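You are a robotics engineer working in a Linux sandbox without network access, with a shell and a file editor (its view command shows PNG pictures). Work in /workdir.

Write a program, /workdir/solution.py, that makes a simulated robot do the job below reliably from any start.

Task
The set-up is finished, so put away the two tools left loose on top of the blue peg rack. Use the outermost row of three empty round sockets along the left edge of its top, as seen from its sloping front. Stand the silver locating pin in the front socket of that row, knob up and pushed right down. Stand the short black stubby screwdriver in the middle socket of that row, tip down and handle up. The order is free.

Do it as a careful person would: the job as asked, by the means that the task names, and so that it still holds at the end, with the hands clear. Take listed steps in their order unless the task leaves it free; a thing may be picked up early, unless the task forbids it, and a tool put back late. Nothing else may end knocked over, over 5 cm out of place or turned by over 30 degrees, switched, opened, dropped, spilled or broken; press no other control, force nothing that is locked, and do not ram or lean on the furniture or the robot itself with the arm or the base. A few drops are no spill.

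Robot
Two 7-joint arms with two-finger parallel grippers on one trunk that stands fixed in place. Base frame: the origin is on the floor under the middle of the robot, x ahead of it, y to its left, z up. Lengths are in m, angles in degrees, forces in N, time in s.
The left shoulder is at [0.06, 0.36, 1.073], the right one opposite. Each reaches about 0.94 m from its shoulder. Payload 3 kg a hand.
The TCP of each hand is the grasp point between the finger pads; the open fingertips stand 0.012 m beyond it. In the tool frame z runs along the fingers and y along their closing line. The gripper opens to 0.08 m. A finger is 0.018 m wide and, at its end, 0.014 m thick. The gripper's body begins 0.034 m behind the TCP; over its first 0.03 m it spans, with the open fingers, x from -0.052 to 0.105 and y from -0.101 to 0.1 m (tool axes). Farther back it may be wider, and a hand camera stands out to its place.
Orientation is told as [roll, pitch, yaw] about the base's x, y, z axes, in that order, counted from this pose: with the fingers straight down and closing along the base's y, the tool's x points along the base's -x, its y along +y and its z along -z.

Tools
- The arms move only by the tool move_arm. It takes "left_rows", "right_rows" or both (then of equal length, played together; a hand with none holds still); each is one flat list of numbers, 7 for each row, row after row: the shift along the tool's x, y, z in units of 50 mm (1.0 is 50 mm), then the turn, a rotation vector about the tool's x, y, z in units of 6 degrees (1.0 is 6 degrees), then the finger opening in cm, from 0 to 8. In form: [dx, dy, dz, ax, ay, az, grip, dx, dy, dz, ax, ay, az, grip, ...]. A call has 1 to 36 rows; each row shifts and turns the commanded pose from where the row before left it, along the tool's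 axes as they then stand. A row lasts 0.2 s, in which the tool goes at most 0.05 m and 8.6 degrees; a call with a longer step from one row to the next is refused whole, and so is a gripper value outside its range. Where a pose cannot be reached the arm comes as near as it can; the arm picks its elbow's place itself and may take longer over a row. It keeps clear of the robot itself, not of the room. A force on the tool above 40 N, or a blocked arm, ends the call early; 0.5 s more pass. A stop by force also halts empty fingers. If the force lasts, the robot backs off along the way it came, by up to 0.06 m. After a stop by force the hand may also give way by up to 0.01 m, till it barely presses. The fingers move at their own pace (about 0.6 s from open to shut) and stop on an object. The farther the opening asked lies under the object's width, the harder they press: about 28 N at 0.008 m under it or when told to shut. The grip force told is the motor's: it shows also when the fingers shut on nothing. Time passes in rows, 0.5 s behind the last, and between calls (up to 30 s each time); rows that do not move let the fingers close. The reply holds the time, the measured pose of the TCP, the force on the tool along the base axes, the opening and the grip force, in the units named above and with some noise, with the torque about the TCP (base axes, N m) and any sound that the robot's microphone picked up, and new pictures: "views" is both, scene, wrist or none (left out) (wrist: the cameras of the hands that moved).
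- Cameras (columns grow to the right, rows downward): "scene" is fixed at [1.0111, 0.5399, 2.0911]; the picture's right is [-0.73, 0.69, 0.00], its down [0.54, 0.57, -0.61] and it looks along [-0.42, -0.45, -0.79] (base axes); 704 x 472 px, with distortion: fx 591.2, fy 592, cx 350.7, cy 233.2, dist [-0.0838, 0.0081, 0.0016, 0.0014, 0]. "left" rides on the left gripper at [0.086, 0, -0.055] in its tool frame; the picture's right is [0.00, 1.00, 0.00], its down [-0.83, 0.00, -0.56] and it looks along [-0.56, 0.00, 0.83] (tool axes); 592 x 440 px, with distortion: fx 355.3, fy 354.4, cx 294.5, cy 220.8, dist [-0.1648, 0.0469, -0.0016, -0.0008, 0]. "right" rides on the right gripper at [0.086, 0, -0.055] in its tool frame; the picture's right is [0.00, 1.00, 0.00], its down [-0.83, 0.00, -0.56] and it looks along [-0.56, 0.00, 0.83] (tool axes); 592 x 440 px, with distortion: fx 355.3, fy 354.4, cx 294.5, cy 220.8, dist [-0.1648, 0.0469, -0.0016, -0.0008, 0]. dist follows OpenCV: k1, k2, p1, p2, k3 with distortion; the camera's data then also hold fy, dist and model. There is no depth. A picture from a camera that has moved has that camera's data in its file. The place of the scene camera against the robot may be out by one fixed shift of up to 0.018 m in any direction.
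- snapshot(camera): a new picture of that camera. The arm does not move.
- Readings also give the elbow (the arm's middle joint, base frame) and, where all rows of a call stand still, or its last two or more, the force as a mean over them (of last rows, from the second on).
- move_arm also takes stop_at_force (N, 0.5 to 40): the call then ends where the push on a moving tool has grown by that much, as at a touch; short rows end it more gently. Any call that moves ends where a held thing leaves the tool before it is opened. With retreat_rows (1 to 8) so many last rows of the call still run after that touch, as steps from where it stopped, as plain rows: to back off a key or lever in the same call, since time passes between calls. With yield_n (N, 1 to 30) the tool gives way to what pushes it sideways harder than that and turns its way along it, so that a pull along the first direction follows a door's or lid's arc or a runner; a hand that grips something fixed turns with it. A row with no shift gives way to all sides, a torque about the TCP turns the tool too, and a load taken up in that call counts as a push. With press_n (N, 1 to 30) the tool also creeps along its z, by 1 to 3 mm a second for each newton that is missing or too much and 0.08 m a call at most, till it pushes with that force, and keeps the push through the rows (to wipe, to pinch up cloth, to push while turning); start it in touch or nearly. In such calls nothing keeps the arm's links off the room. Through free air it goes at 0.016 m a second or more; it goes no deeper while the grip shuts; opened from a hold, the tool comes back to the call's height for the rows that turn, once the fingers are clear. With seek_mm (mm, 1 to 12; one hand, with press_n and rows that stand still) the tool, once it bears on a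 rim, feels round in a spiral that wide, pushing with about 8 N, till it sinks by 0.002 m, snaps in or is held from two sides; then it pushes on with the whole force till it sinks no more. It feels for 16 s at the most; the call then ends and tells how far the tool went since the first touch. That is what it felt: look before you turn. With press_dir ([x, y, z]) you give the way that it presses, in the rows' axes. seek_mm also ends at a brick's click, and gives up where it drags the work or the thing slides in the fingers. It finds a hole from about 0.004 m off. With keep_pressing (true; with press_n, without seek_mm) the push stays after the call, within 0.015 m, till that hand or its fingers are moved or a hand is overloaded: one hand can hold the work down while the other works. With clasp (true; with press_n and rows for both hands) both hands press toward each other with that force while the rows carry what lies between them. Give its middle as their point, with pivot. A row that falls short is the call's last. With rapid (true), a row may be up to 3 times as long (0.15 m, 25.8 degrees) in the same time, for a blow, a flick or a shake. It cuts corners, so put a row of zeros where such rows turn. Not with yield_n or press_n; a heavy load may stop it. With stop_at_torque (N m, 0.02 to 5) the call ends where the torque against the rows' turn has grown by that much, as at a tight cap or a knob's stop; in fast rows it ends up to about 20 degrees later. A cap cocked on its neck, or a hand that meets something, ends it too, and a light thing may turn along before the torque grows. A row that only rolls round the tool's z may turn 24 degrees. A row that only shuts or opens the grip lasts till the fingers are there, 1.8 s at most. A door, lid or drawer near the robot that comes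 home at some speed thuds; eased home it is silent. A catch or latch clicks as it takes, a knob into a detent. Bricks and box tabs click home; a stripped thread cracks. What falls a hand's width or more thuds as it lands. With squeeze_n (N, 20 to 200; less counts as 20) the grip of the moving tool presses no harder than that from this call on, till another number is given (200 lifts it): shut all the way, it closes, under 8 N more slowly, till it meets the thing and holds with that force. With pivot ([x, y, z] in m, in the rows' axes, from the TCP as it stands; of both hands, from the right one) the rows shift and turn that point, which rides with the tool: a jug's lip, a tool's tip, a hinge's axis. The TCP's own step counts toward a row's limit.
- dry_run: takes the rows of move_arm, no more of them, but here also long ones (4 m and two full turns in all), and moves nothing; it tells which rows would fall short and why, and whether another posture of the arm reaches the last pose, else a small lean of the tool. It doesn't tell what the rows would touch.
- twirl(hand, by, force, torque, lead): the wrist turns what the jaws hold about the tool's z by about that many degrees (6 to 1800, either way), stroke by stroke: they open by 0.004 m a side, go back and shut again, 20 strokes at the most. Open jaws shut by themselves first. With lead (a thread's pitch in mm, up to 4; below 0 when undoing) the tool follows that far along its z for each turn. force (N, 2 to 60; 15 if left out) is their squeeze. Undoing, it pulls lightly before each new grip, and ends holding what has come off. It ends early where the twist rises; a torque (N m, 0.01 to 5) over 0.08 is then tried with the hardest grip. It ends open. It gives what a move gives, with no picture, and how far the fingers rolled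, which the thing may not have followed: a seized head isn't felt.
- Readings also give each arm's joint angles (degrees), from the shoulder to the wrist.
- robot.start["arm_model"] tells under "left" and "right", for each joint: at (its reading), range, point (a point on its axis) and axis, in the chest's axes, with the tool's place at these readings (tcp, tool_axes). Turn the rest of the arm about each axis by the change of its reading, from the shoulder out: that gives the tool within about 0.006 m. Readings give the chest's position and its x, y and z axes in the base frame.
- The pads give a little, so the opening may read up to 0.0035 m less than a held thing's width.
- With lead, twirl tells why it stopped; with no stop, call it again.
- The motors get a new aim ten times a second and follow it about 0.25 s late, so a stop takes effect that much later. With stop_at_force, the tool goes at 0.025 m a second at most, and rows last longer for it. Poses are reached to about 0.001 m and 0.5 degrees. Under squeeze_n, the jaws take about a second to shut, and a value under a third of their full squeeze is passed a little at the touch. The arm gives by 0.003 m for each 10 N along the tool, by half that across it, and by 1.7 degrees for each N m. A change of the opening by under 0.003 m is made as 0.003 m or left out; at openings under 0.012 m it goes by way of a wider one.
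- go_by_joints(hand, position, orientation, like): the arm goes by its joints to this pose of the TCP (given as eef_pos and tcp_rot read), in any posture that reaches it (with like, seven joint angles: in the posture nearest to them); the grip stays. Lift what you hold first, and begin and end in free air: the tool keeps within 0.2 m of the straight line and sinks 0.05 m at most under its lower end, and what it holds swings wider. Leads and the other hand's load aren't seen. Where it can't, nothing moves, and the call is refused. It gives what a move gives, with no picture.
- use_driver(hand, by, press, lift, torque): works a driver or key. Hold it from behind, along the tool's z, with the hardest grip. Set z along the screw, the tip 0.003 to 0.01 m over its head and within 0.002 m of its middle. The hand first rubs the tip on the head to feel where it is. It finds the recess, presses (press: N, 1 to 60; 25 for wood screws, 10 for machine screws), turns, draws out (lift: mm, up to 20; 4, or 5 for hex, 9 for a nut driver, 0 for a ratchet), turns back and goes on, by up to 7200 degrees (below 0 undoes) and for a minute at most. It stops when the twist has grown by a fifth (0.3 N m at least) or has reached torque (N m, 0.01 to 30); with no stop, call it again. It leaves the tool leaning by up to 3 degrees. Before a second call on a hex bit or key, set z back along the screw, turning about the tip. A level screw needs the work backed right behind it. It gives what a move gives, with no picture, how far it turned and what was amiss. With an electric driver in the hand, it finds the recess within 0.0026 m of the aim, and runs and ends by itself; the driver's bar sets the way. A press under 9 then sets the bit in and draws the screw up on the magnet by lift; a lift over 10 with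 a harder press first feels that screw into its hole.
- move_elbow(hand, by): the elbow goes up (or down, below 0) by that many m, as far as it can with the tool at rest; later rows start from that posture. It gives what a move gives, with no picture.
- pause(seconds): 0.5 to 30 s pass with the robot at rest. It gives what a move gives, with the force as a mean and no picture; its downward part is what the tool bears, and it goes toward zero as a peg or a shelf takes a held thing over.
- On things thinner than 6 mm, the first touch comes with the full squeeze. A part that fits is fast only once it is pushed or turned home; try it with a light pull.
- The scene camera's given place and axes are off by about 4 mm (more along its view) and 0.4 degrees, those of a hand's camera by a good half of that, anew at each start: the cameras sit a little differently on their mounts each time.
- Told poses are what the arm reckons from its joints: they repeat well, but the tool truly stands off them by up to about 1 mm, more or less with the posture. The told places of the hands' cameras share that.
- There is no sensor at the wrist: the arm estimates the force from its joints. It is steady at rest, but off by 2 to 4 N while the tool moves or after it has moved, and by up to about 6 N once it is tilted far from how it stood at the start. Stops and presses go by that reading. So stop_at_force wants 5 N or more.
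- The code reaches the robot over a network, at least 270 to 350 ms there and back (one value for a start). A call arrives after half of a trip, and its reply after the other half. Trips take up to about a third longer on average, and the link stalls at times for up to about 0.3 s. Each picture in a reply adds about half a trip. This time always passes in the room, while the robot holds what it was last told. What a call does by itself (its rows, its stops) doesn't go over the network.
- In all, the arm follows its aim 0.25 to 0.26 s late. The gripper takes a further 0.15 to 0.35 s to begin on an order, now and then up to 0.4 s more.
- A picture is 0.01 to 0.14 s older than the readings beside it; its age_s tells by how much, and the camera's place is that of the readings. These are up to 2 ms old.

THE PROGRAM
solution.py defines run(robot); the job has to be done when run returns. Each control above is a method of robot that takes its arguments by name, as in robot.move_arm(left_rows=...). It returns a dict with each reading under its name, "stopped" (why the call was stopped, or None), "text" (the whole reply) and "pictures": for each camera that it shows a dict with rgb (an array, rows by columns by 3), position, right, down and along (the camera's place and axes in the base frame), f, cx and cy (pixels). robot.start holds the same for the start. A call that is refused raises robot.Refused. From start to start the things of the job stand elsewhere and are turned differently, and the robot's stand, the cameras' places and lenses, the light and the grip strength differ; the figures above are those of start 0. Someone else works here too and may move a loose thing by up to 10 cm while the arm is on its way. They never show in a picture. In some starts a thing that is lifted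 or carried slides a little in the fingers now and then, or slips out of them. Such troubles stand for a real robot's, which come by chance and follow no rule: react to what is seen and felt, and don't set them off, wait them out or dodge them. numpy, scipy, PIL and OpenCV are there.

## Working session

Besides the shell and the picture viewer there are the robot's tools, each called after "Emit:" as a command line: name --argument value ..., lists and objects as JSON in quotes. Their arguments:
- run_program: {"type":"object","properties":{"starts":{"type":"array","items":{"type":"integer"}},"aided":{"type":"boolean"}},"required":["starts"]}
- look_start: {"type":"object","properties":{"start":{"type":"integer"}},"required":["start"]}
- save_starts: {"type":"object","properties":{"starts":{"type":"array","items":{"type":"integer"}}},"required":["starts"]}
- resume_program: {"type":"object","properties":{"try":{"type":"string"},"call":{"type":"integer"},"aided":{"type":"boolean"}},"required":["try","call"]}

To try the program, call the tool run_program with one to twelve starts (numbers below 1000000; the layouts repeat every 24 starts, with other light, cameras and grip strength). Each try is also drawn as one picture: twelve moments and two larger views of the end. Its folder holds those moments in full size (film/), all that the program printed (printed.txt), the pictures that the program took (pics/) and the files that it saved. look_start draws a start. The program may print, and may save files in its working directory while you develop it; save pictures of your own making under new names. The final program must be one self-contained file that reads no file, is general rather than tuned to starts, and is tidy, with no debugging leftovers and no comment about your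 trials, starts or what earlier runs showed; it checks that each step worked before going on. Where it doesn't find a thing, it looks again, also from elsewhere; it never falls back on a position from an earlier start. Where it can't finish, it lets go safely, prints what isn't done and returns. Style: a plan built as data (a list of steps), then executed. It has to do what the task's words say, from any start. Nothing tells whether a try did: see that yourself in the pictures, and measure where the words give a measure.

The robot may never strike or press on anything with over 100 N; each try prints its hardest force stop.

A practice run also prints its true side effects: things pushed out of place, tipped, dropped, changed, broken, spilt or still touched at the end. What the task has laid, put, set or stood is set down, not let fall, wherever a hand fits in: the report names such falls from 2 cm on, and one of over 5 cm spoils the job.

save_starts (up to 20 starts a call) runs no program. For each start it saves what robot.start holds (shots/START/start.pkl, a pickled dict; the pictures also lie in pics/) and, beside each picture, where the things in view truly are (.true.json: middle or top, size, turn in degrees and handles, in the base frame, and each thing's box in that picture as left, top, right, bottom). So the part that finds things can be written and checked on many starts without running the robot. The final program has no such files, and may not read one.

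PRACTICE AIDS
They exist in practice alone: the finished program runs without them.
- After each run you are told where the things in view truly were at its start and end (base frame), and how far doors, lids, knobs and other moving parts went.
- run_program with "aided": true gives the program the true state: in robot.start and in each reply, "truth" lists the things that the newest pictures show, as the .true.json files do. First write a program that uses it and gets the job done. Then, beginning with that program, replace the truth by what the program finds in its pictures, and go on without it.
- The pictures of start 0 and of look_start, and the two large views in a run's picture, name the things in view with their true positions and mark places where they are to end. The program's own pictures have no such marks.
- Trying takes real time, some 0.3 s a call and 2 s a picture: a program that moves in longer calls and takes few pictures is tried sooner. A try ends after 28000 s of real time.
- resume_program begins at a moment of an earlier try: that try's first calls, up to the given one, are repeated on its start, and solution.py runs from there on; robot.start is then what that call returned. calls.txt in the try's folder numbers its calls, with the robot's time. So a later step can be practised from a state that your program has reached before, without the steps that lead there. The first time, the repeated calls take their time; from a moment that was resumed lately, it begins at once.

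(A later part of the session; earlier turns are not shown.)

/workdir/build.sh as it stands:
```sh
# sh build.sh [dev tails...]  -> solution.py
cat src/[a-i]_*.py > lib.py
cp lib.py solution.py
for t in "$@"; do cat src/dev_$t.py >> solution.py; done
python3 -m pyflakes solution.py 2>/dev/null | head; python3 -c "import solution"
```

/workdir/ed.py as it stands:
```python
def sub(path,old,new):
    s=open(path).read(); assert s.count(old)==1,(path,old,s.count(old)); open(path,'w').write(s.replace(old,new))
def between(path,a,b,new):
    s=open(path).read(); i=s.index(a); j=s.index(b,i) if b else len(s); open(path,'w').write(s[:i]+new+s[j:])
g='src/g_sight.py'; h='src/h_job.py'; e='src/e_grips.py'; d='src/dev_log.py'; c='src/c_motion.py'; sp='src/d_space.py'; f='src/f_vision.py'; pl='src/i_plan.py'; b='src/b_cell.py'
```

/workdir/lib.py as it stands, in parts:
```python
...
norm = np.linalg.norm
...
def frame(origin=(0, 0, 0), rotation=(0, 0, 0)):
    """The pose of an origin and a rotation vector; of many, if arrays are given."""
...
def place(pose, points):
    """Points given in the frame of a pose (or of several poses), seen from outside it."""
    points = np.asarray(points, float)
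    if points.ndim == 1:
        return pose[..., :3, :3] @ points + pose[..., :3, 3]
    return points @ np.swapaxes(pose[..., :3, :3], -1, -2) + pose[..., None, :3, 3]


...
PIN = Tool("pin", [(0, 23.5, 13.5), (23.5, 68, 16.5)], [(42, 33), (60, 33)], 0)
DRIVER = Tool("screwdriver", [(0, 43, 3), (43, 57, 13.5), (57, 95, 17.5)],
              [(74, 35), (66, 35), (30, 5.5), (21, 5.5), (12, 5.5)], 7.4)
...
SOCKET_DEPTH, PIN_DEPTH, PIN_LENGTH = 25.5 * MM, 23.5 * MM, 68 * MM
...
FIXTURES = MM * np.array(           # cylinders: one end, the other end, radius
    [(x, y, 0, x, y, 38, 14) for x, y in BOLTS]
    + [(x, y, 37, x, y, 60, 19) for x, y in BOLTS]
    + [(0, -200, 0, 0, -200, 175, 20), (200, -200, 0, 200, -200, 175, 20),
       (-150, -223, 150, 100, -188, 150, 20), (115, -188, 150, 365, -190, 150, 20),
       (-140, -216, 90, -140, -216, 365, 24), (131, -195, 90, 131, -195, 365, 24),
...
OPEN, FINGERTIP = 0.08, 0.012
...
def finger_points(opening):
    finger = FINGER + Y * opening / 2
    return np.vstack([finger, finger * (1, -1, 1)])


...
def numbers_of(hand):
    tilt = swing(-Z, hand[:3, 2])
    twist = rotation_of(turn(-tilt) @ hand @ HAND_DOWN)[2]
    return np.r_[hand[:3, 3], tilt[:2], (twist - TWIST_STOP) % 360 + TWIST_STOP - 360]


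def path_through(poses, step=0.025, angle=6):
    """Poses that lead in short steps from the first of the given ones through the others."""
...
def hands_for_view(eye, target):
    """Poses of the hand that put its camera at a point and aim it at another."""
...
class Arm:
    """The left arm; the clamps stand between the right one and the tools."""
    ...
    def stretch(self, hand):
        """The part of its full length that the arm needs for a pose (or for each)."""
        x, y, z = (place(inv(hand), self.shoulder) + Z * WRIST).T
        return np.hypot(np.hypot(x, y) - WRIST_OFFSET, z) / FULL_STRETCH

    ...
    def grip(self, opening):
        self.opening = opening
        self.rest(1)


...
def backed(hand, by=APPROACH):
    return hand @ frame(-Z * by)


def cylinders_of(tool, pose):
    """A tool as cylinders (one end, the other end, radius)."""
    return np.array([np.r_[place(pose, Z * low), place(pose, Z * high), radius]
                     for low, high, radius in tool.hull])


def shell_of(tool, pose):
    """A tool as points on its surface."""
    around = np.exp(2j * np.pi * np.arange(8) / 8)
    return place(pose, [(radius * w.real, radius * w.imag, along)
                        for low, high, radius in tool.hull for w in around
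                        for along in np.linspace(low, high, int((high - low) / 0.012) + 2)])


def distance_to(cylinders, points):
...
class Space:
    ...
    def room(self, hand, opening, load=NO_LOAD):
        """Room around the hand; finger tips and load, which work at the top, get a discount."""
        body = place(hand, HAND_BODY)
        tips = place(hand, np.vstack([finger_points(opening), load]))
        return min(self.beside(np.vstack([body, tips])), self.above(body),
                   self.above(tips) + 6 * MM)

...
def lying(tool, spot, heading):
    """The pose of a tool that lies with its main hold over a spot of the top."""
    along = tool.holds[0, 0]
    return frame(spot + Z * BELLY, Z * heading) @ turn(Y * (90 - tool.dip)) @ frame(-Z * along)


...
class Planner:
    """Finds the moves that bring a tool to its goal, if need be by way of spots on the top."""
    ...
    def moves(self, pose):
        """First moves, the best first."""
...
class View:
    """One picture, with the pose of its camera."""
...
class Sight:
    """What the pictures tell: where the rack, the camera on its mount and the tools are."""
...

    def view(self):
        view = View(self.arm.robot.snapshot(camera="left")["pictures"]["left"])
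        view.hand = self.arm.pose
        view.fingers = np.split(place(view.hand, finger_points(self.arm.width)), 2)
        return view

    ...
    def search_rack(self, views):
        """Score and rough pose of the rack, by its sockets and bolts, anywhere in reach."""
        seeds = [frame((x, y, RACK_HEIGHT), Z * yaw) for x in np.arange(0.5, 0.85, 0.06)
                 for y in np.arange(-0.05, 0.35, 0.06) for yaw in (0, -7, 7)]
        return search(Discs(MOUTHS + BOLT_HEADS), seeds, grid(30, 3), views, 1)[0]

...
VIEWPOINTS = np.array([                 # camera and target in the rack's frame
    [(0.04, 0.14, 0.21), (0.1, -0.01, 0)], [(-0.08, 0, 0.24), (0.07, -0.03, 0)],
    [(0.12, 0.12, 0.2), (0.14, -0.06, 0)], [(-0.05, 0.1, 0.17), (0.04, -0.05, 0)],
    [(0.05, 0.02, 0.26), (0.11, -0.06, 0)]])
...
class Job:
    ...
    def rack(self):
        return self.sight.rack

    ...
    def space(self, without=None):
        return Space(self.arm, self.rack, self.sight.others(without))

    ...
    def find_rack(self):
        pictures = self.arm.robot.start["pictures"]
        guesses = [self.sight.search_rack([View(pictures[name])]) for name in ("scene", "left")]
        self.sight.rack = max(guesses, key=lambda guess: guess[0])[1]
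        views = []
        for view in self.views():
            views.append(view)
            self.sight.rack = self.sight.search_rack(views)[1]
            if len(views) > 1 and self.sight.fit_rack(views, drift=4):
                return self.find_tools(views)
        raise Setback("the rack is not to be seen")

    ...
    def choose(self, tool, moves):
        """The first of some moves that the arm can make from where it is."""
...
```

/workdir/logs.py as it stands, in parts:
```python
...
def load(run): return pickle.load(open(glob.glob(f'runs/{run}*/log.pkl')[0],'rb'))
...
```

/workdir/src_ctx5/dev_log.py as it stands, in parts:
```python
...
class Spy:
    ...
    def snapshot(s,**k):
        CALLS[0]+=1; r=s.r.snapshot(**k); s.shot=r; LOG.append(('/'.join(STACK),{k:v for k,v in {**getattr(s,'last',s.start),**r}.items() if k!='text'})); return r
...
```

View /workdir/m.png

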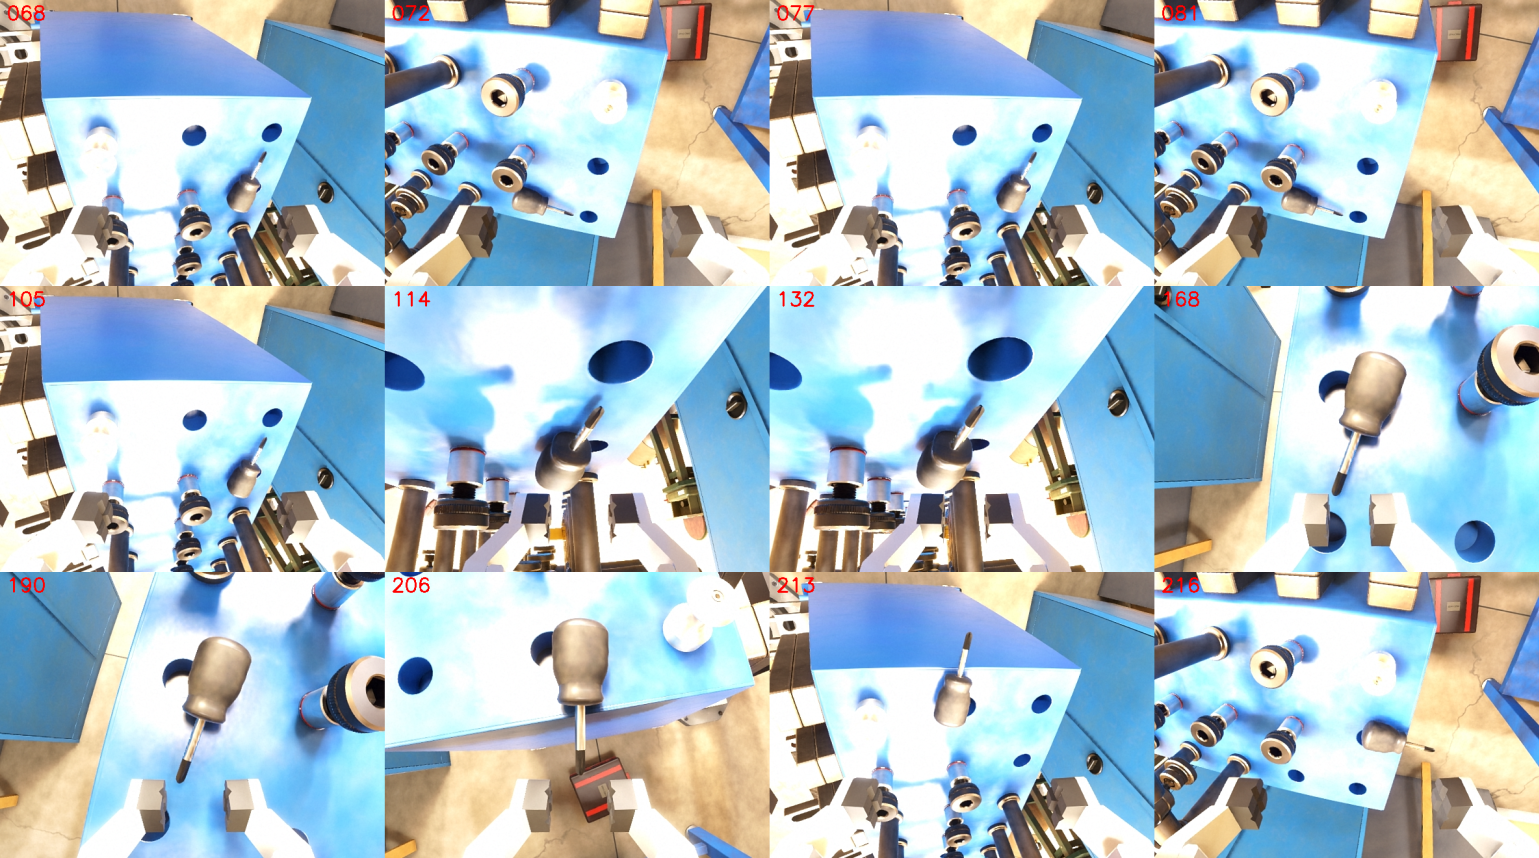

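```bash
cd /workdir && cat >> src/dev_log.py <<'EOF'
_go=Arm.go
def go(arm,poses,*a,**k):
    f0=arm.force; p0=arm.pose; r=_go(arm,poses,*a,**k)
    if r and (k.get('stop_at_force')==12 or not k):
        print(f"[{CALLS[0]}] STOP {r[:70]} left {(arm.pose-poses[-1])[:3,3]*1000} of {norm((p0-poses[-1])[:3,3])*1000:.0f} F {f0}->{arm.force} stretch {arm.stretch(arm.pose):.3f} at {numbers_of(arm.pose)*(1000,1000,1000,1,1,1)} joints {arm.reply['left_joint angles']} tips {(place(arm.pose,finger_points(arm.width))[:,2].min()-1.05)*1000:.1f}")
    return r
Arm.go=go
EOF
sh build.sh log; cat study.py fake.py | head -70
```

```text
import sys; sys.argv=sys.argv[:1]
from fake import *
from solution import *
for n in [11,14,19,22,0,23,6,10,16]:
    r=Fake(n); j=Job(r); pose=j.at[DRIVER]
    if n not in (19,10,16): j.at[PIN]=j.rack@frame(-Z*PIN_DEPTH)
    sp=j.space(DRIVER); res=[]; own=cylinders_of(DRIVER,pose)
    for (s,jaws),spin,a,skew in product(((74,0.056),(74,.048),(22,0.026),(12,.026)),(0,8,-8,15,-15,22,-22),(42,52,62,72,82,92,102,112,122,130),(0,15,-15,30,-30)):
      for side in (1,-1):
        g=turn(Z*(spin+(side<0)*180))@frame(Z*s*MM,Y*(180-side*a))
        hand=pose@g
        if hand[2,2]>-0.6: continue
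        hand=frame(hand[:3,3],Z*skew)@frame(-hand[:3,3])@hand
        low=sp.above(place(hand,finger_points(jaws)))
        up=max(0.002,(0.003-low)/-hand[2,2])
        hand=hand@frame(-Z*up)
        if up>0.010+0.007*abs(1/np.tan(np.radians(a))): continue
        st=max(j.arm.stretch(backed(hand,b)) for b in (0,.05))
        if st>0.995: continue
        if distance_to(own,place(hand,np.vstack([HAND_BODY,finger_points(jaws)])))<0.003: continue
        room=min(sp.room(backed(hand,b),jaws) for b in (0,.025,.05))
        if room>0.004: res.append((abs(spin)/8+abs(skew)/8+max(0,st-.93)*40+max(0,15-room*1e3)*.3+(jaws<.05),s,jaws,spin,side*a,skew,round(st,3),round(room*1e3),round(up*1e3),round(numbers_of(hand)[5])))
    res.sort(); F=lambda L:[tuple(float(round(v,3)) for v in x) for x in L[:1]]
    H=[x for x in res if x[1]>50]; Sh=[x for x in res if x[1]<50]
    print(n,len(H),len(Sh),F(H),F(Sh),F([x for x in res if x[5]==0]))
# kinematic stand-in for offline checks of the planner
import pickle,json,sys,time,numpy as np, solution as S
from scipy.spatial.transform import Rotation
class Fake:
    class Refused(Exception): pass
    def __init__(s,n):
        s.start=pickle.load(open(f'shots/{n}/start.pkl','rb')); s.start['truth']=json.load(open(f'shots/{n}/pics/000_scene.true.json'))['things']
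        s.H=S.Arm(s).pose
    def dry_run(s,left_rows): 
        assert len(left_rows)<=252,len(left_rows)
        return {'every row is in reach':''}
    def move_arm(s,left_rows,**k):
        rows=np.reshape(left_rows,(-1,7)); assert len(rows)<=36
        for r in rows:
            assert np.linalg.norm(r[:3])<=1 and np.linalg.norm(r[3:6])*6<=8.6,r
            s.H=s.H@S.frame(r[:3]*.05,r[3:6]*6)
        return dict(left_eef_pos=s.H[:3,3],left_tcp_rot=Rotation.from_matrix((s.H@S.HAND_DOWN)[:3,:3]).as_euler('xyz',degrees=True),stopped=None,left_ft_force=0,left_gripper_width=.033,left_gripper_force=28)
for n in map(int,sys.argv[1:]):
    t=time.time(); print('==',n); r=Fake(n); j=S.Job(r)
    print(np.round(j.rack[:2,3],3),np.round(S.place(S.inv(j.rack),j.at[S.PIN][:3,3]),3)[:2],np.round(S.place(S.inv(j.rack)@j.at[S.DRIVER],S.Z*.074),3)[:2],round(np.degrees(np.arctan2(j.at[S.DRIVER][1,2],j.at[S.DRIVER][0,2]))))
    j.take=lambda tool,g,tag: (setattr(j.arm,'opening',g.opening),j.travel(S.backed(j.at[tool]@g.grasp)),j.arm.move(S.frame(S.Z*.015)@j.at[tool]@g.grasp),j.arm.grip(0),True)[4]
    ch=j.choose
    def choose(tool,*a):
        w=ch(tool,*a)
        if w: j.last=(tool,w[1])
        return w
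    j.choose=choose
    def let_go(tag,o): j.arm.opening=o; j.at[j.last[0]]=j.last[1]; j.arm.move(S.backed(j.arm.pose,0.055))
    j.let_go=let_go
    import builtins; S.print=lambda *a:None if str(a[0]).startswith(' ') and not str(a[0]).startswith('  no') else builtins.print('  ',*a)
    try:
        j.survey(); print('   survey',np.round(S.numbers_of(j.arm.pose),2),j.arm.stretch(j.arm.pose))
        while j.blocked(): j.relay(*j.choose(S.DRIVER,j.stand_goal,True)[:2])
        j.pin(); j.driver()
    except S.Setback as e: print('SETBACK',e)
    print('   t',round(time.time()-t,1))
```

Emit:
resume_program --try "042_start135" --call 48 --aided true

```text
start 135: the program ran to its end; ended at 110 s after 0 calls; force stops 0; side effects: none; picture: runs/044_start135/film.png
truly, at the start (base frame, m): aluminium locating pin middle [0.719, 0.16, 1.084], turned 21.0 degrees; front end socket top [0.651, 0.15, 1.024], turned -90.0 degrees; stubby screwdriver middle [0.808, 0.146, 1.066], turned 77.0 degrees; centre end socket top [0.751, 0.15, 1.024], turned -90.0 degrees; black tube clamp screw middle [0.509, -0.066, 1.33], turned to 0.0 degrees (shut -540.0, open 4680.0); black tube clamp screw middle [0.524, -0.145, 1.334], turned to 0.0 degrees (shut -360.0, open 4860.0); black tube clamp head middle [0.517, -0.073, 1.194], turned to -0.0 degrees (shut -166.0, open 174.0); black tube clamp screw middle [0.517, -0.255, 1.331], turned to 0.0 degrees (shut -630.0, open 4590.0); black tube clamp head middle [0.528, -0.148, 1.197], turned to -0.0 degrees (shut -169.0, open 171.0); black tube clamp pad middle [0.52, -0.075, 1.154], slid to 0.0 (shut -0.007, open 0.053); black tube clamp pad middle [0.53, -0.149, 1.158], slid to 0.0 (shut -0.005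, open 0.054); black tube clamp head middle [0.522, -0.254, 1.196], turned to 0.0 degrees (shut -170.0, open 170.0); black tube clamp screw middle [0.518, -0.341, 1.329], turned to 0.0 degrees (shut -810.0, open 4410.0); black tube clamp pad middle [0.524, -0.254, 1.155], slid to 0.0 (shut -0.008, open 0.052); black tube clamp arm middle [0.644, -0.051, 1.201], slid to 0.0 (shut -0.083, open 0.087); black tube clamp arm middle [0.657, -0.15, 1.201], slid to 0.0 (shut -0.073, open 0.097)
truly, at the end (base frame, m): aluminium locating pin middle [0.651, 0.15, 1.06], turned 80.0 degrees; front end socket top [0.651, 0.15, 1.024], turned -90.0 degrees; stubby screwdriver middle [0.832, 0.082, 1.066], turned 75.0 degrees; centre end socket top [0.751, 0.15, 1.024], turned -90.0 degrees; black tube clamp screw middle [0.509, -0.066, 1.33], turned to 0.0 degrees (shut -540.0, open 4680.0); black tube clamp screw middle [0.524, -0.145, 1.334], turned to 0.0 degrees (shut -360.0, open 4860.0); locking bolt head middle [0.651, 0.05, 1.097], turned to -0.0 degrees (shut 0.0, open 360.0); black tube clamp head middle [0.517, -0.073, 1.194], turned to -0.0 degrees (shut -166.0, open 174.0); locking bolt head middle [0.751, 0.05, 1.097], turned to -0.0 degrees (shut 0.0, open 360.0); black tube clamp screw middle [0.517, -0.255, 1.331], turned to 0.0 degrees (shut -630.0, open 4590.0); black tube clamp arm middle [0.644, -0.051, 1.201], slid to 0.0 (shut -0.083, open 0.087); black tube clamp head middle [0.528, -0.148, 1.197], turned to -0.0 degrees (shut -169.0, open 171.0); locking bolt middle [0.651, 0.05, 1.051], turned -60.0 degrees; black tube clamp middle [0.646, -0.051, 1.124], turned -80.0 degrees; black tube clamp pad middle [0.52, -0.075, 1.154], slid to 0.0 (shut -0.007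, open 0.053); locking bolt middle [0.751, 0.05, 1.051], turned -60.0 degrees
truly, parts that move: black tube clamp screw turns from -540 (shut) to 4680 (open) degrees: 0 at the start, 0 to 0 on the way, 0 at the end; black tube clamp screw turns from -360 (shut) to 4860 (open) degrees: 0 at the start, 0 to 0 on the way, 0 at the end; black tube clamp head turns from -166 (shut) to 174 (open) degrees: -0 at the start, -0 to -0 on the way, -0 at the end; black tube clamp screw turns from -630 (shut) to 4590 (open) degrees: 0 at the start, 0 to 0 on the way, 0 at the end; black tube clamp head turns from -169 (shut) to 171 (open) degrees: -0 at the start, -0 to -0 on the way, -0 at the end; black tube clamp pad slides from -7 (shut) to 53 (open) mm: 0 at the start, 0 to 0 on the way, 0 at the end; black tube clamp pad slides from -5 (shut) to 54 (open) mm: 0 at the start, 0 to 0 on the way, 0 at the end; black tube clamp head turns from -170 (shut) to 170 (open) degrees: 0 at the start, 0 to 0 on the way, 0 at the end
Traceback (most recent call last):
  File "solution.py", line 1331, in run
    try: main(Spy(robot))
         ~~~~^^^^^^^^^^^^
  File "solution.py", line 1264, in run
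    step.action(job)
    ~~~~~~~~~~~^^^^^
  File "solution.py", line 1292, in g
    r=f(job,*a,**k)
  File "solution.py", line 958, in find_rack
    guesses = [self.sight.search_rack([View(pictures[name])]) for name in ("scene", "left")]
                                            ~~~~~~~~^^^^^^
KeyError: 'scene'
```

```bash
cd /workdir && cut -c1-330 runs/044_*/trace.txt
```

```text
[0 p0] __init__ None
Traceback (most recent call last):
  File "solution.py", line 1331, in run
    try: main(Spy(robot))
         ~~~~^^^^^^^^^^^^
  File "solution.py", line 1264, in run
    step.action(job)
    ~~~~~~~~~~~^^^^^
  File "solution.py", line 1292, in g
    r=f(job,*a,**k)
  File "solution.py", line 958, in find_rack
    guesses = [self.sight.search_rack([View(pictures[name])]) for name in ("scene", "left")]
                                            ~~~~~~~~^^^^^^
KeyError: 'scene'
```

```bash
cd /workdir && python3 - <<'EOF'
from ed import *
sub(h,"""        pictures = self.arm.robot.start["pictures"]
        guesses = [self.sight.search_rack([View(pictures[name])]) for name in ("scene", "left")]
""","""        guesses = [self.sight.search_rack([self.sight.view(name)]) for name in ("scene", "left")]
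""")
sub(g,"""    def view(self):
        view = View(self.arm.robot.snapshot(camera="left")["pictures"]["left"])
""","""    def view(self, camera="left"):
        view = View(self.arm.robot.snapshot(camera=camera)["pictures"][camera])
""")
EOF
sh build.sh log
```

```text
(no output)
```

Emit:
resume_program --try "042_start135" --call 48 --aided true

```text
start 135: the program ran to its end; ended at 728 s after 244 calls; force stops 1, the hardest at 41 N; side effects: none; picture: runs/045_start135/film.png
truly, at the start (base frame, m): aluminium locating pin middle [0.719, 0.16, 1.084], turned 21.0 degrees; front end socket top [0.651, 0.15, 1.024], turned -90.0 degrees; stubby screwdriver middle [0.808, 0.146, 1.066], turned 77.0 degrees; centre end socket top [0.751, 0.15, 1.024], turned -90.0 degrees; black tube clamp screw middle [0.509, -0.066, 1.33], turned to 0.0 degrees (shut -540.0, open 4680.0); black tube clamp screw middle [0.524, -0.145, 1.334], turned to 0.0 degrees (shut -360.0, open 4860.0); black tube clamp head middle [0.517, -0.073, 1.194], turned to -0.0 degrees (shut -166.0, open 174.0); black tube clamp screw middle [0.517, -0.255, 1.331], turned to 0.0 degrees (shut -630.0, open 4590.0); black tube clamp head middle [0.528, -0.148, 1.197], turned to -0.0 degrees (shut -169.0, open 171.0); black tube clamp pad middle [0.52, -0.075, 1.154], slid to 0.0 (shut -0.007, open 0.053); black tube clamp pad middle [0.53, -0.149, 1.158], slid to 0.0 (shut -0.005, open 0.054); black tube clamp head middle [0.522, -0.254, 1.196], turned to 0.0 degrees (shut -170.0, open 170.0); black tube clamp screw middle [0.518, -0.341, 1.329], turned to 0.0 degrees (shut -810.0, open 4410.0); black tube clamp pad middle [0.524, -0.254, 1.155], slid to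 0.0 (shut -0.008, open 0.052); black tube clamp arm middle [0.644, -0.051, 1.201], slid to 0.0 (shut -0.083, open 0.087); black tube clamp arm middle [0.657, -0.15, 1.201], slid to 0.0 (shut -0.073, open 0.097)
truly, at the end (base frame, m): aluminium locating pin middle [0.651, 0.15, 1.06], turned 80.0 degrees; front end socket top [0.651, 0.15, 1.024], turned -90.0 degrees; stubby screwdriver middle [0.737, 0.146, 1.072], turned 68.0 degrees; centre end socket top [0.751, 0.15, 1.024], turned -90.0 degrees; black tube clamp screw middle [0.509, -0.066, 1.33], turned to 0.0 degrees (shut -540.0, open 4680.0); black tube clamp screw middle [0.524, -0.145, 1.334], turned to 0.0 degrees (shut -360.0, open 4860.0); locking bolt head middle [0.651, 0.05, 1.097], turned to -0.0 degrees (shut 0.0, open 360.0); black tube clamp head middle [0.517, -0.073, 1.194], turned to -0.0 degrees (shut -166.0, open 174.0); locking bolt head middle [0.751, 0.05, 1.097], turned to -0.0 degrees (shut 0.0, open 360.0); black tube clamp screw middle [0.517, -0.255, 1.331], turned to 0.0 degrees (shut -630.0, open 4590.0); black tube clamp arm middle [0.644, -0.051, 1.201], slid to 0.0 (shut -0.083, open 0.087); black tube clamp head middle [0.528, -0.148, 1.197], turned to -0.0 degrees (shut -169.0, open 171.0); locking bolt middle [0.651, 0.05, 1.051], turned -60.0 degrees; black tube clamp middle [0.646, -0.051, 1.124], turned -80.0 degrees; black tube clamp pad middle [0.52, -0.075, 1.154], slid to 0.0 (shut -0.007, open 0.053); locking bolt middle [0.751, 0.05, 1.051], turned -60.0 degrees
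truly, parts that move: black tube clamp screw turns from -540 (shut) to 4680 (open) degrees: 0 at the start, 0 to 0 on the way, 0 at the end; black tube clamp screw turns from -360 (shut) to 4860 (open) degrees: 0 at the start, 0 to 0 on the way, 0 at the end; black tube clamp head turns from -166 (shut) to 174 (open) degrees: -0 at the start, -0 to -0 on the way, -0 at the end; black tube clamp screw turns from -630 (shut) to 4590 (open) degrees: 0 at the start, 0 to 0 on the way, 0 at the end; black tube clamp head turns from -169 (shut) to 171 (open) degrees: -0 at the start, -0 to -0 on the way, -0 at the end; black tube clamp pad slides from -7 (shut) to 53 (open) mm: 0 at the start, 0 to 0 on the way, 0 at the end; black tube clamp pad slides from -5 (shut) to 54 (open) mm: 0 at the start, 0 to 0 on the way, 0 at the end; black tube clamp head turns from -170 (shut) to 170 (open) degrees: 0 at the start, 0 to 0 on the way, 0 at the end
Not yet the screwdriver stood in the middle socket: the hand cannot bring the screwdriver to its socket
Not yet the screwdriver stood in the middle socket: the fingers met something on the way to the screwdriver
Not yet the screwdriver stood in the middle socket: the hand cannot bring the screwdriver to its socket
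Not yet the screwdriver stood in the middle socket: the fingers met something on the way to the screwdriver
Not yet the screwdriver stood in the middle socket: the hand cannot bring the screwdriver to its socket
Not yet the screwdriver stood in the middle socket: the fingers met something on the way to the screwdriver
Not yet the screwdriver stood in the middle socket: the hand cannot bring the screwdriver to its socket
Not yet the screwdriver stood in the middle socket: the fingers met something on the way to the screwdriver
Not yet the screwdriver stood in the middle socket: stopped in row 3 (left hand): the force on the tool passed its limit at 41 N (the readings are from after the stop); the commanded pose is now the measured one
Not yet the screwdriver stood in the middle socket: stopped in row 4 (left hand): the held thing left the tool; the commanded pose is now the measured one
Done: the pin and the screwdriver stand in their sockets.
```

```bash
cd /workdir && cut -c1-330 runs/045_*/trace.txt
```

```text
[0 p0] __init__ None
[6 p4] find_tools scr [194.8 -22.9   6.9] tilt 83.0 to 254 | pin [ -0.1  -0.3 -23. ] tilt 0.6 to 26 scr2:0.47 pin2:0.23
[6 p4] find_rack [ 650.5  149.6 1049.5] mount [-1.5 -0.5 -0.5]
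[19 p7] find_tools scr [194.8 -23.1   6.5] tilt 82.9 to 254 | pin [  0.1  -0.4 -23.5] tilt 0.4 to 26 scr2:0.46 pin2:0.3
[19 p7] push_pin True felt 23.1 [  0.1  -0.4 -23.5] tilt 0.4 to 26 0.3
[19 p7] choose None
Not yet the screwdriver stood in the middle socket: the hand cannot bring the screwdriver to its socket
[24 p9] find_tools scr [194.3 -22.8   7.1] tilt 82.9 to 254 | pin [ -0.2   0.2 -22.6] tilt 0.7 to 354 scr2:0.46 pin2:0.24
[24 p9] choose 15.8 False [-31.  -7. -87.] hold 31 [186.7  85.6   6.5] tilt 82.6 to 240
[28] STOP stopped in row 10 (left hand): the force on the tool changed by as muc left [1.25 4.23 9.96] of 44 F [ 2.7  1.3 -2.2]->[ 3.1  1.9 -0.4] stretch 0.983 at [ 838.    100.   1080.2   -31.23   -7.02  -87.01] joints [2.9, 49.4, 19.2, 51.5, 15.1, 66.4, -77.6] tips 12.8
Not yet the screwdriver stood in the middle socket: the fingers met something on the way to the screwdriver
[36 p12] find_tools scr [195.6 -24.2   6.5] tilt 82.9 to 254 | pin [ -0.4   0.  -23.1] tilt 1.1 to 14 scr2:0.46 pin2:0.22
[36 p12] choose None
Not yet the screwdriver stood in the middle socket: the hand cannot bring the screwdriver to its socket
[41 p14] find_tools scr [195.2 -24.    6.9] tilt 83.1 to 254 | pin [ -0.    0.2 -23. ] tilt 0.6 to 359 scr2:0.45 pin2:0.24
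[41 p14] choose 16.7 False [-31.  -7. -87.] hold 31 [186.7  85.6   6.5] tilt 82.6 to 240
[45] STOP stopped in row 11 (left hand): the force on the tool changed by as muc left [-1.14  4.75  9.05] of 45 F [ 0.5  1.9 -3.7]->[ 1.9 -0.7 -2.3] stretch 0.981 at [ 836.1   100.   1079.5   -30.47   -7.1   -86.5 ] joints [2.0, 49.2, 21.2, 52.4, 12.8, 65.9, -76.2] tips 12.5
Not yet the screwdriver stood in the middle socket: the fingers met something on the way to the screwdriver
[52 p17] find_tools scr [196.7 -25.3   6.5] tilt 82.9 to 253 | pin [ -0.3   0.2 -23.6] tilt 1.0 to 357 scr2:0.46 pin2:0.22
[52 p17] choose None
Not yet the screwdriver stood in the middle socket: the hand cannot bring the screwdriver to its socket
[57 p19] find_tools scr [196.1 -25.    7. ] tilt 82.9 to 253 | pin [ -0.2   0.4 -22.5] tilt 0.7 to 346 scr2:0.44 pin2:0.21
[57 p19] choose 16.1 False [-31.  -6. -87.] hold 31 [186.7  85.6   6.5] tilt 82.6 to 240
[61] STOP stopped in row 11 (left hand): the force on the tool changed by as muc left [-0.86  4.88  8.7 ] of 45 F [ 2.4  1.8 -5.2]->[0.9 1.8 0.4] stretch 0.983 at [ 836.9    99.   1079.3   -30.68   -6.78  -87.44] joints [1.4, 50.1, 22.8, 51.1, 11.5, 66.6, -76.5] tips 11.9
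Not yet the screwdriver stood in the middle socket: the fingers met something on the way to the screwdriver
[68 p22] find_tools scr [196.8 -26.1   6.6] tilt 83.1 to 253 | pin [ -1.   -0.  -18.5] tilt 0.1 to 133 scr2:0.45 pin2:0.2
[68 p22] choose None
Not yet the screwdriver stood in the middle socket: the hand cannot bring the screwdriver to its socket
[73 p24] find_tools scr [196.7 -26.    6.6] tilt 82.8 to 253 | pin [ -0.1  -0.2 -24.2] tilt 1.4 to 22 scr2:0.45 pin2:0.22
[73 p24] choose 16.6 False [-31.  -6. -87.] hold 31 [186.7  85.6   6.5] tilt 82.6 to 240
[78] STOP stopped in row 11 (left hand): the force on the tool changed by as muc left [-0.67  5.53  9.  ] of 45 F [ 2.2  0.1 -3.7]->[ 0.4  1.3 -2.1] stretch 0.985 at [ 837.4    98.3  1079.5   -30.76   -6.63  -87.22] joints [0.9, 50.6, 24.0, 50.6, 10.4, 66.8, -75.8] tips 12.6
Not yet the screwdriver stood in the middle socket: the fingers met something on the way to the screwdriver
[85 p27] find_tools scr [197.5 -26.8   6.7] tilt 83.0 to 253 | pin [  0.1   0.4 -23. ] tilt 0.5 to 352 scr2:0.45 pin2:0.23
[85 p27] choose 18.0 False [-44.  -6.  91.] hold 31 [106.7  85.6   6.5] tilt 82.6 to 240
[93] STOP stopped in row 3 (left hand): the force on the tool passed its limit a left [0.84 1.2  3.9 ] of 6 F [-2.1 17.3 27.9]->[ 3.5  2.7 -2.9] stretch 0.971 at [ 839.4    95.   1074.4   -43.93   -6.52   91.45] joints [5.6, 48.4, 10.0, 55.2, 37.9, 65.1, 89.8] tips 7.5
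Not yet the screwdriver stood in the middle socket: stopped in row 3 (left hand): the force on the tool passed its limit at 41 N (the readings are from after the stop); the commanded pose is now the measured one
[100 p30] find_tools scr [195.9 -32.2   6.3] tilt 82.9 to 255 | pin [ -0.3  -1.  -24.6] tilt 1.4 to 18 scr2:0.43 pin2:0.2
[100 p30] choose 17.3 False [-42.  -2.  96.] hold 31 [106.7  85.6   6.5] tilt 82.6 to 240
[111] STOP stopped in row 4 (left hand): the held thing left the tool; the comman left [-0.4 -1.9 -1.3] of 15 F [-0.1  6.1  0.5]->[ 2.4  2.3 -3.3] stretch 0.994 at [ 836.6    81.5  1079.4   -41.17   -2.38   95.71] joints [7.7, 54.1, 9.1, 43.3, 33.6, 73.4, 100.9] tips 14.0
Not yet the screwdriver stood in the middle socket: stopped in row 4 (left hand): the held thing left the tool; the commanded pose is now the measured one
[118 p33] find_tools pin [ -0.1  -0.7 -23.5] tilt 0.5 to 2 | scr [182.4 -42.1   6.7] tilt 83.3 to 277 scr2:0.37 pin2:0.24
[118 p33] choose 15.3 False [-41.  -5.  97.] hold 22 [81.  47.1  6.5] tilt 82.6 to 340
[125 p34] take w 0.0050 score 0.36
[131 p35] relay [80.1 47.3  6.3] tilt 82.2 to 341
[131 p35] choose 5.8 False [ -5. -14. -19.] hold 22 [ 57.3 -50.3   6.5] tilt 82.6 to 80
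[138 p36] take w 0.0053 score 0.42
[143 p37] relay [ 58.5 -45.1   3.6] tilt 82.5 to 81
[143 p37] choose 0.4 True [-34.   5.  80.] hold 75 
[150 p38] take w 0.0355 score 0.38
[151 p39] look_at_hold [53.6 -1.9 52.2] pitch 49.3 roll 1.9 slid/kept 0.36/0.35
[153 p40] look_at_hold [53.5 -2.8 51.7] pitch 49.4 roll 2.1 slid/kept 0.3/0.29
[155 p41] look_at_hold [53.5 -2.6 51.5] pitch 49.6 roll 2.1 slid/kept 0.33/0.31
[157 p41] correct_range -0.4 [ 96.3  -1.8 -25.5] tilt 2.3 to 208
[157 p41] gauge_tip [53.8 -2.6 50.5] pitch 49.6 roll 2.1 slid/kept 0.33/0.31
[176 p41] lean_into_corner T[ 11.6  -0.7 -25.6] rim[13.2 -0.7] lean[ 3.4 -0. ] F[8.6 6.1 1.2]
[187 p43] find_tools pin [ -0.8   0.3 -23.3] tilt 1.3 to 3 | scr [ 89.7  -5.4 -25.8] tilt 4.7 to 201 scr2:0.52 pin2:0.18
Done: the pin and the screwdriver stand in their sockets.
```

```bash
cd /workdir
cat logs.py; nproc; python3 - <<'EOF'
import json
for n in range(24):
    T=json.load(open(f'/workdir/shots/{n}/pics/000_scene.true.json'))['things']
    q={t['name']:t for t in T}
    o=q['front end socket']; d=q['stubby screwdriver']; p=q['aluminium locating pin']
    oo=o.get('centre') or o.get('top')
    print(n,oo[:2],[round((a-b)*1000) for a,b in zip(d['centre'][:2],oo)],d['yaw'],[round((a-b)*1000) for a,b in zip(p['centre'][:2],oo)])
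EOF
```

```text
import pickle,glob,numpy as np,cv2
import glob
def load(run): return pickle.load(open(glob.glob(f'runs/{run}*/log.pkl')[0],'rb'))
def pic(run,tag,cam='left',k=0): return [r for t,r in load(run) if t==tag][k]['pictures'][cam]
def sheet(ims,cols,out,scale=1):
    h=max(i.shape[0] for i in ims); w=max(i.shape[1] for i in ims); rows=-(-len(ims)//cols)
    m=np.zeros((rows*h,cols*w,3),np.uint8)
    for k,i in enumerate(ims):
        if i.ndim==2: i=np.dstack([i]*3)
        m[k//cols*h:k//cols*h+i.shape[0],k%cols*w:k%cols*w+i.shape[1]]=i
    if scale!=1: m=cv2.resize(m,None,fx=scale,fy=scale,interpolation=cv2.INTER_AREA if scale<1 else cv2.INTER_CUBIC)
    cv2.imwrite(out,m[...,::-1])
import lib as S
def truth_rack(r):
    f=[t for t in r['truth'] if t['name']=='front end socket']; return S.frame([*f[0]['top'][:2],1.05])
def truth_pin(r):
    t=[t for t in r['truth'] if 'locating pin' in t['name']]
    return S.frame(np.array(t[0]['centre'])-S.Z*0.034) if t else None
def truth_sd(r):
    t=[t for t in r['truth'] if 'stubby' in t['name']]
    if not t: return None
    t=t[0]; c=np.array(t['centre']); d=S.unit(c-t['handles'][0]); ya=np.radians(t['yaw']); h=np.array([np.cos(ya),np.sin(ya),0]); h*=np.sign(h@d)
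    return S.frame(c+0.0475*h-0.0095*S.Z, S.Z*np.degrees(np.arctan2(-h[1],-h[0])))@S.turn(S.Y*82.6)@S.frame((-0.0001,0.0012,0.0001),(0.67,0,0))
def hand_of(r):
    return S.frame(r['left_eef_pos'],S.Rotation.from_euler('xyz',r['left_tcp_rot'],degrees=True).as_rotvec(degrees=True))@S.HAND_DOWN
def overlay(rgb,view,pts,k=3,half=None,col=(255,0,0)):
    u,v,_=view.project(pts); cu,cv=int(u.mean()),int(v.mean()); half=half or int(max(np.ptp(u),np.ptp(v))/2+12)
    M=np.array([[k,0,-k*(cu-half)],[0,k,-k*(cv-half)]],float)
    im=cv2.warpAffine(rgb,M,(2*half*k,2*half*k),flags=cv2.INTER_CUBIC)
    for a,b in zip(u,v): cv2.circle(im,(int(round(k*(a-cu+half))),int(round(k*(b-cv+half)))),k-1,col,-1)
    return im
RUNS=[f'026_start{s}' for s in (26,5,33,19,38,3,10,28)]+['024_start0']
SOCK=S.Discs([(c,14.3*S.MM) for c in S.SOCKETS])
def calib(L):
    rack=truth_rack(L[0][1])
    views=[S.View(r['pictures']['left']) for t,r in L if t in('start','survey0','survey1','pin_pre','sd_pre','sd_high','pin_away','relay_pre','relay_away')]
    spread=np.diag(np.array([.5,.5,.5,.01,.01,.1,2,2,2,.25,.25,.25])**2)
    f=S.fit(SOCK,rack,views,spread,np.eye(4)); return f.pose,f.mount
def view_of(r,mount=None,cam='left'):
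    v=S.View(r['pictures'][cam])
    if mount is not None: v.camera=v.told@mount
    return v
def square(im,n=360): return cv2.resize(im,(n,n),interpolation=cv2.INTER_AREA)
class FakeArm: pass
def sight_of(L):
    s=S.Sight(FakeArm()); s.rack,s.mount=calib(L); return s
def full_view(r):
    v=S.View(r['pictures']['left']); v.fingers=np.split(S.place(hand_of(r),S.finger_points(r['left_gripper_width'])),2); return v
def err(pose,true):
    d=S.inv(true)@pose
    return np.r_[(S.place(pose,S.Z*.045)-S.place(true,S.Z*.045))*1000,S.norm(S.swing(S.Z,d[:3,2]))].round(1)
2
0 [0.601, 0.15] [139, -45] 0.0 [163, -104]
1 [0.651, 0.1] [141, -11] -141.0 [40, 9]
2 [0.701, 0.2] [153, -7] -158.0 [24, 28]
3 [0.701, 0.15] [66, 16] -77.0 [152, 32]
4 [0.601, 0.2] [143, -10] 38.0 [45, 5]
5 [0.701, 0.1] [149, 8] 103.0 [70, -2]
6 [0.601, 0.2] [222, -86] -99.0 [63, 22]
7 [0.651, 0.1] [154, 4] -111.0 [31, -10]
8 [0.601, 0.15] [151, -2] 73.0 [63, 15]
9 [0.651, 0.15] [162, 14] -37.0 [160, -99]
10 [0.651, 0.15] [40, 3] -95.0 [161, 27]
11 [0.651, 0.15] [186, -45] 128.0 [24, -28]
12 [0.601, 0.2] [219, 18] 99.0 [106, -42]
13 [0.651, 0.15] [165, -15] -106.0 [43, 28]
14 [0.601, 0.15] [160, -81] 87.0 [103, 31]
15 [0.651, 0.15] [157, -4] 77.0 [68, 10]
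16 [0.601, 0.2] [35, -16] -123.0 [227, -6]
17 [0.651, 0.2] [189, -11] 114.0 [32, 9]
18 [0.701, 0.2] [156, -3] 106.0 [46, -42]
19 [0.651, 0.1] [55, -39] -8.0 [35, 28]
20 [0.701, 0.2] [155, 3] 146.0 [54, 25]
21 [0.651, 0.05] [168, 12] 120.0 [75, -45]
22 [0.651, 0.15] [190, -58] -17.0 [50, 21]
23 [0.701, 0.15] [163, -5] 100.0 [97, 34]
```

```bash
cd /workdir && cat > cover.py <<'EOF'
# planner coverage: python3 cover.py seed count [rmin]
import sys,pickle,time,numpy as np, lib as S
from lib import *
np.set_printoptions(precision=0,suppress=True,linewidth=150)
class R:
    start=pickle.load(open('shots/0/start.pkl','rb'))
    class Refused(Exception): pass
class FA(Arm):
    H=None
    pose=property(lambda s:s.H); width=property(lambda s:s.opening)
    def reaches(s,poses): return s.stretch(np.array(path_through([s.H]+poses))).max()<1.005
def job_at(x0,y0):
    j=Job.__new__(Job); j.arm=FA(R); j.sight=Sight(j.arm); j.tools=j.sight.tools; j.held=None; j.vain_pushes=0
    j.sight.rack=frame((x0,y0,1.05)); j.tools[PIN]=j.rack@frame(-Z*PIN_DEPTH)
    sp=j.space(); hands=[h for h in hands_for_view(*place(j.rack,VIEWPOINTS[1])) if sp.room(h,OPEN)>0.02 and j.arm.stretch(h)<0.99]
    j.arm.H=min(hands,key=lambda h:max(.93,j.arm.stretch(h))); return j
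def cases(seed,count,rmin,rmax=0.838):
    rng=np.random.default_rng(seed); out=[]
    racks=[(.601,.15),(.651,.1),(.701,.2),(.701,.15),(.601,.2),(.701,.1),(.651,.15),(.651,.2),(.651,.05)]
    while len(out)<count:
        x0,y0=racks[rng.integers(len(racks))]; x,y,hd=rng.uniform((-.02,-.13,0),(.23,.03,360))
        if not rmin<np.hypot(x0+x-.06,y0+y-.36)<rmax: continue
        d=np.array([np.cos(np.radians(hd)),np.sin(np.radians(hd)),0]); p=lying(DRIVER,np.array([x,y,0])+d*0.026,hd)
        sh=shell_of(DRIVER,p); hb=place(p,Z*.07)
        if distance_to(np.vstack([FIXTURES,cylinders_of(PIN,frame(-Z*PIN_DEPTH))]),sh)<0.012 or hb[1]>0.035 or hb[0]>.235 or hb[0]<-.035: continue
        out.append((x0,y0,x,y,hd,p))
    return out
def solve(c):
    x0,y0,x,y,hd,p=c; j=job_at(x0,y0); j.tools[DRIVER]=j.rack@p; chain=[]; t=time.process_time()
    for _ in range(4):
        m=j.choose(DRIVER,Planner(DRIVER,j.space(DRIVER),j.driver_goals).moves(j.tools[DRIVER]))
        if not m: return False,chain,time.process_time()-t
        chain.append(f'{m.cost:.0f}@{m.grip.grasp[2,3]*1000:.0f}')
        if m.final: return True,chain,time.process_time()-t
        j.tools[DRIVER]=m.goal; j.arm.H=backed(m.goal@m.grip.grasp)
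    return False,chain,time.process_time()-t
if __name__=='__main__':
    from multiprocessing import Pool
    C=cases(int(sys.argv[1]),int(sys.argv[2]),float(sys.argv[3]) if sys.argv[3:] else 0)
    res=Pool(2).map(solve,C,1)
    for c,(ok,ch,t) in zip(C,res):
        if not ok or float(ch[0].split('@')[0])>12: print('ok  ' if ok else 'FAIL',c[:2],np.array([c[2]*1000,c[3]*1000,c[4]]),f'r {np.hypot(c[0]+c[2]-.06,c[1]+c[3]-.36):.3f}',ch,f'{t:.0f}s')
    print(sum(r[0] for r in res),'of',len(res),'moves',np.bincount([len(r[1]) for r in res if r[0]]),'mean t',round(np.mean([r[2] for r in res]),1))
EOF
export OMP_NUM_THREADS=1 OPENBLAS_NUM_THREADS=1; time python3 cover.py 0 80 0.76
```

```text
FAIL (0.651, 0.2) [179. -93.  19.] r 0.811 [] 1s
ok   (0.701, 0.1) [148. -16.  60.] r 0.835 ['13@75', '1@75'] 1s
ok   (0.701, 0.1) [124. -34. 346.] r 0.820 ['29@75', '11@75', '1@75'] 12s
FAIL (0.701, 0.1) [124. -67. 357.] r 0.832 [] 1s
FAIL (0.601, 0.15) [ 224. -113.  163.] r 0.830 [] 1s
FAIL (0.651, 0.2) [ 188. -102.  211.] r 0.822 [] 0s
ok   (0.651, 0.1) [163. -39. 324.] r 0.811 ['15@75', '5@75'] 15s
FAIL (0.651, 0.15) [143. -88. 310.] r 0.792 [] 1s
FAIL (0.601, 0.2) [ 202. -118.    3.] r 0.794 [] 1s
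ok   (0.651, 0.05) [180.   3. 275.] r 0.830 ['14@75', '2@75'] 1s
ok   (0.701, 0.2) [166. -45. 295.] r 0.832 ['15@22', '8@22', '1@75'] 12s
ok   (0.601, 0.15) [ 184. -108.  312.] r 0.792 ['14@67', '3@74', '0@74'] 32s
ok   (0.701, 0.1) [ 93.  -4. 332.] r 0.780 ['14@75', '6@75'] 4s
FAIL (0.651, 0.05) [131. -58. 159.] r 0.811 [] 1s
73 of 80 moves [ 0 21 49  3] mean t 2.6
real	1m46.096s
user	3m27.987s
sys	0m0.468s
```

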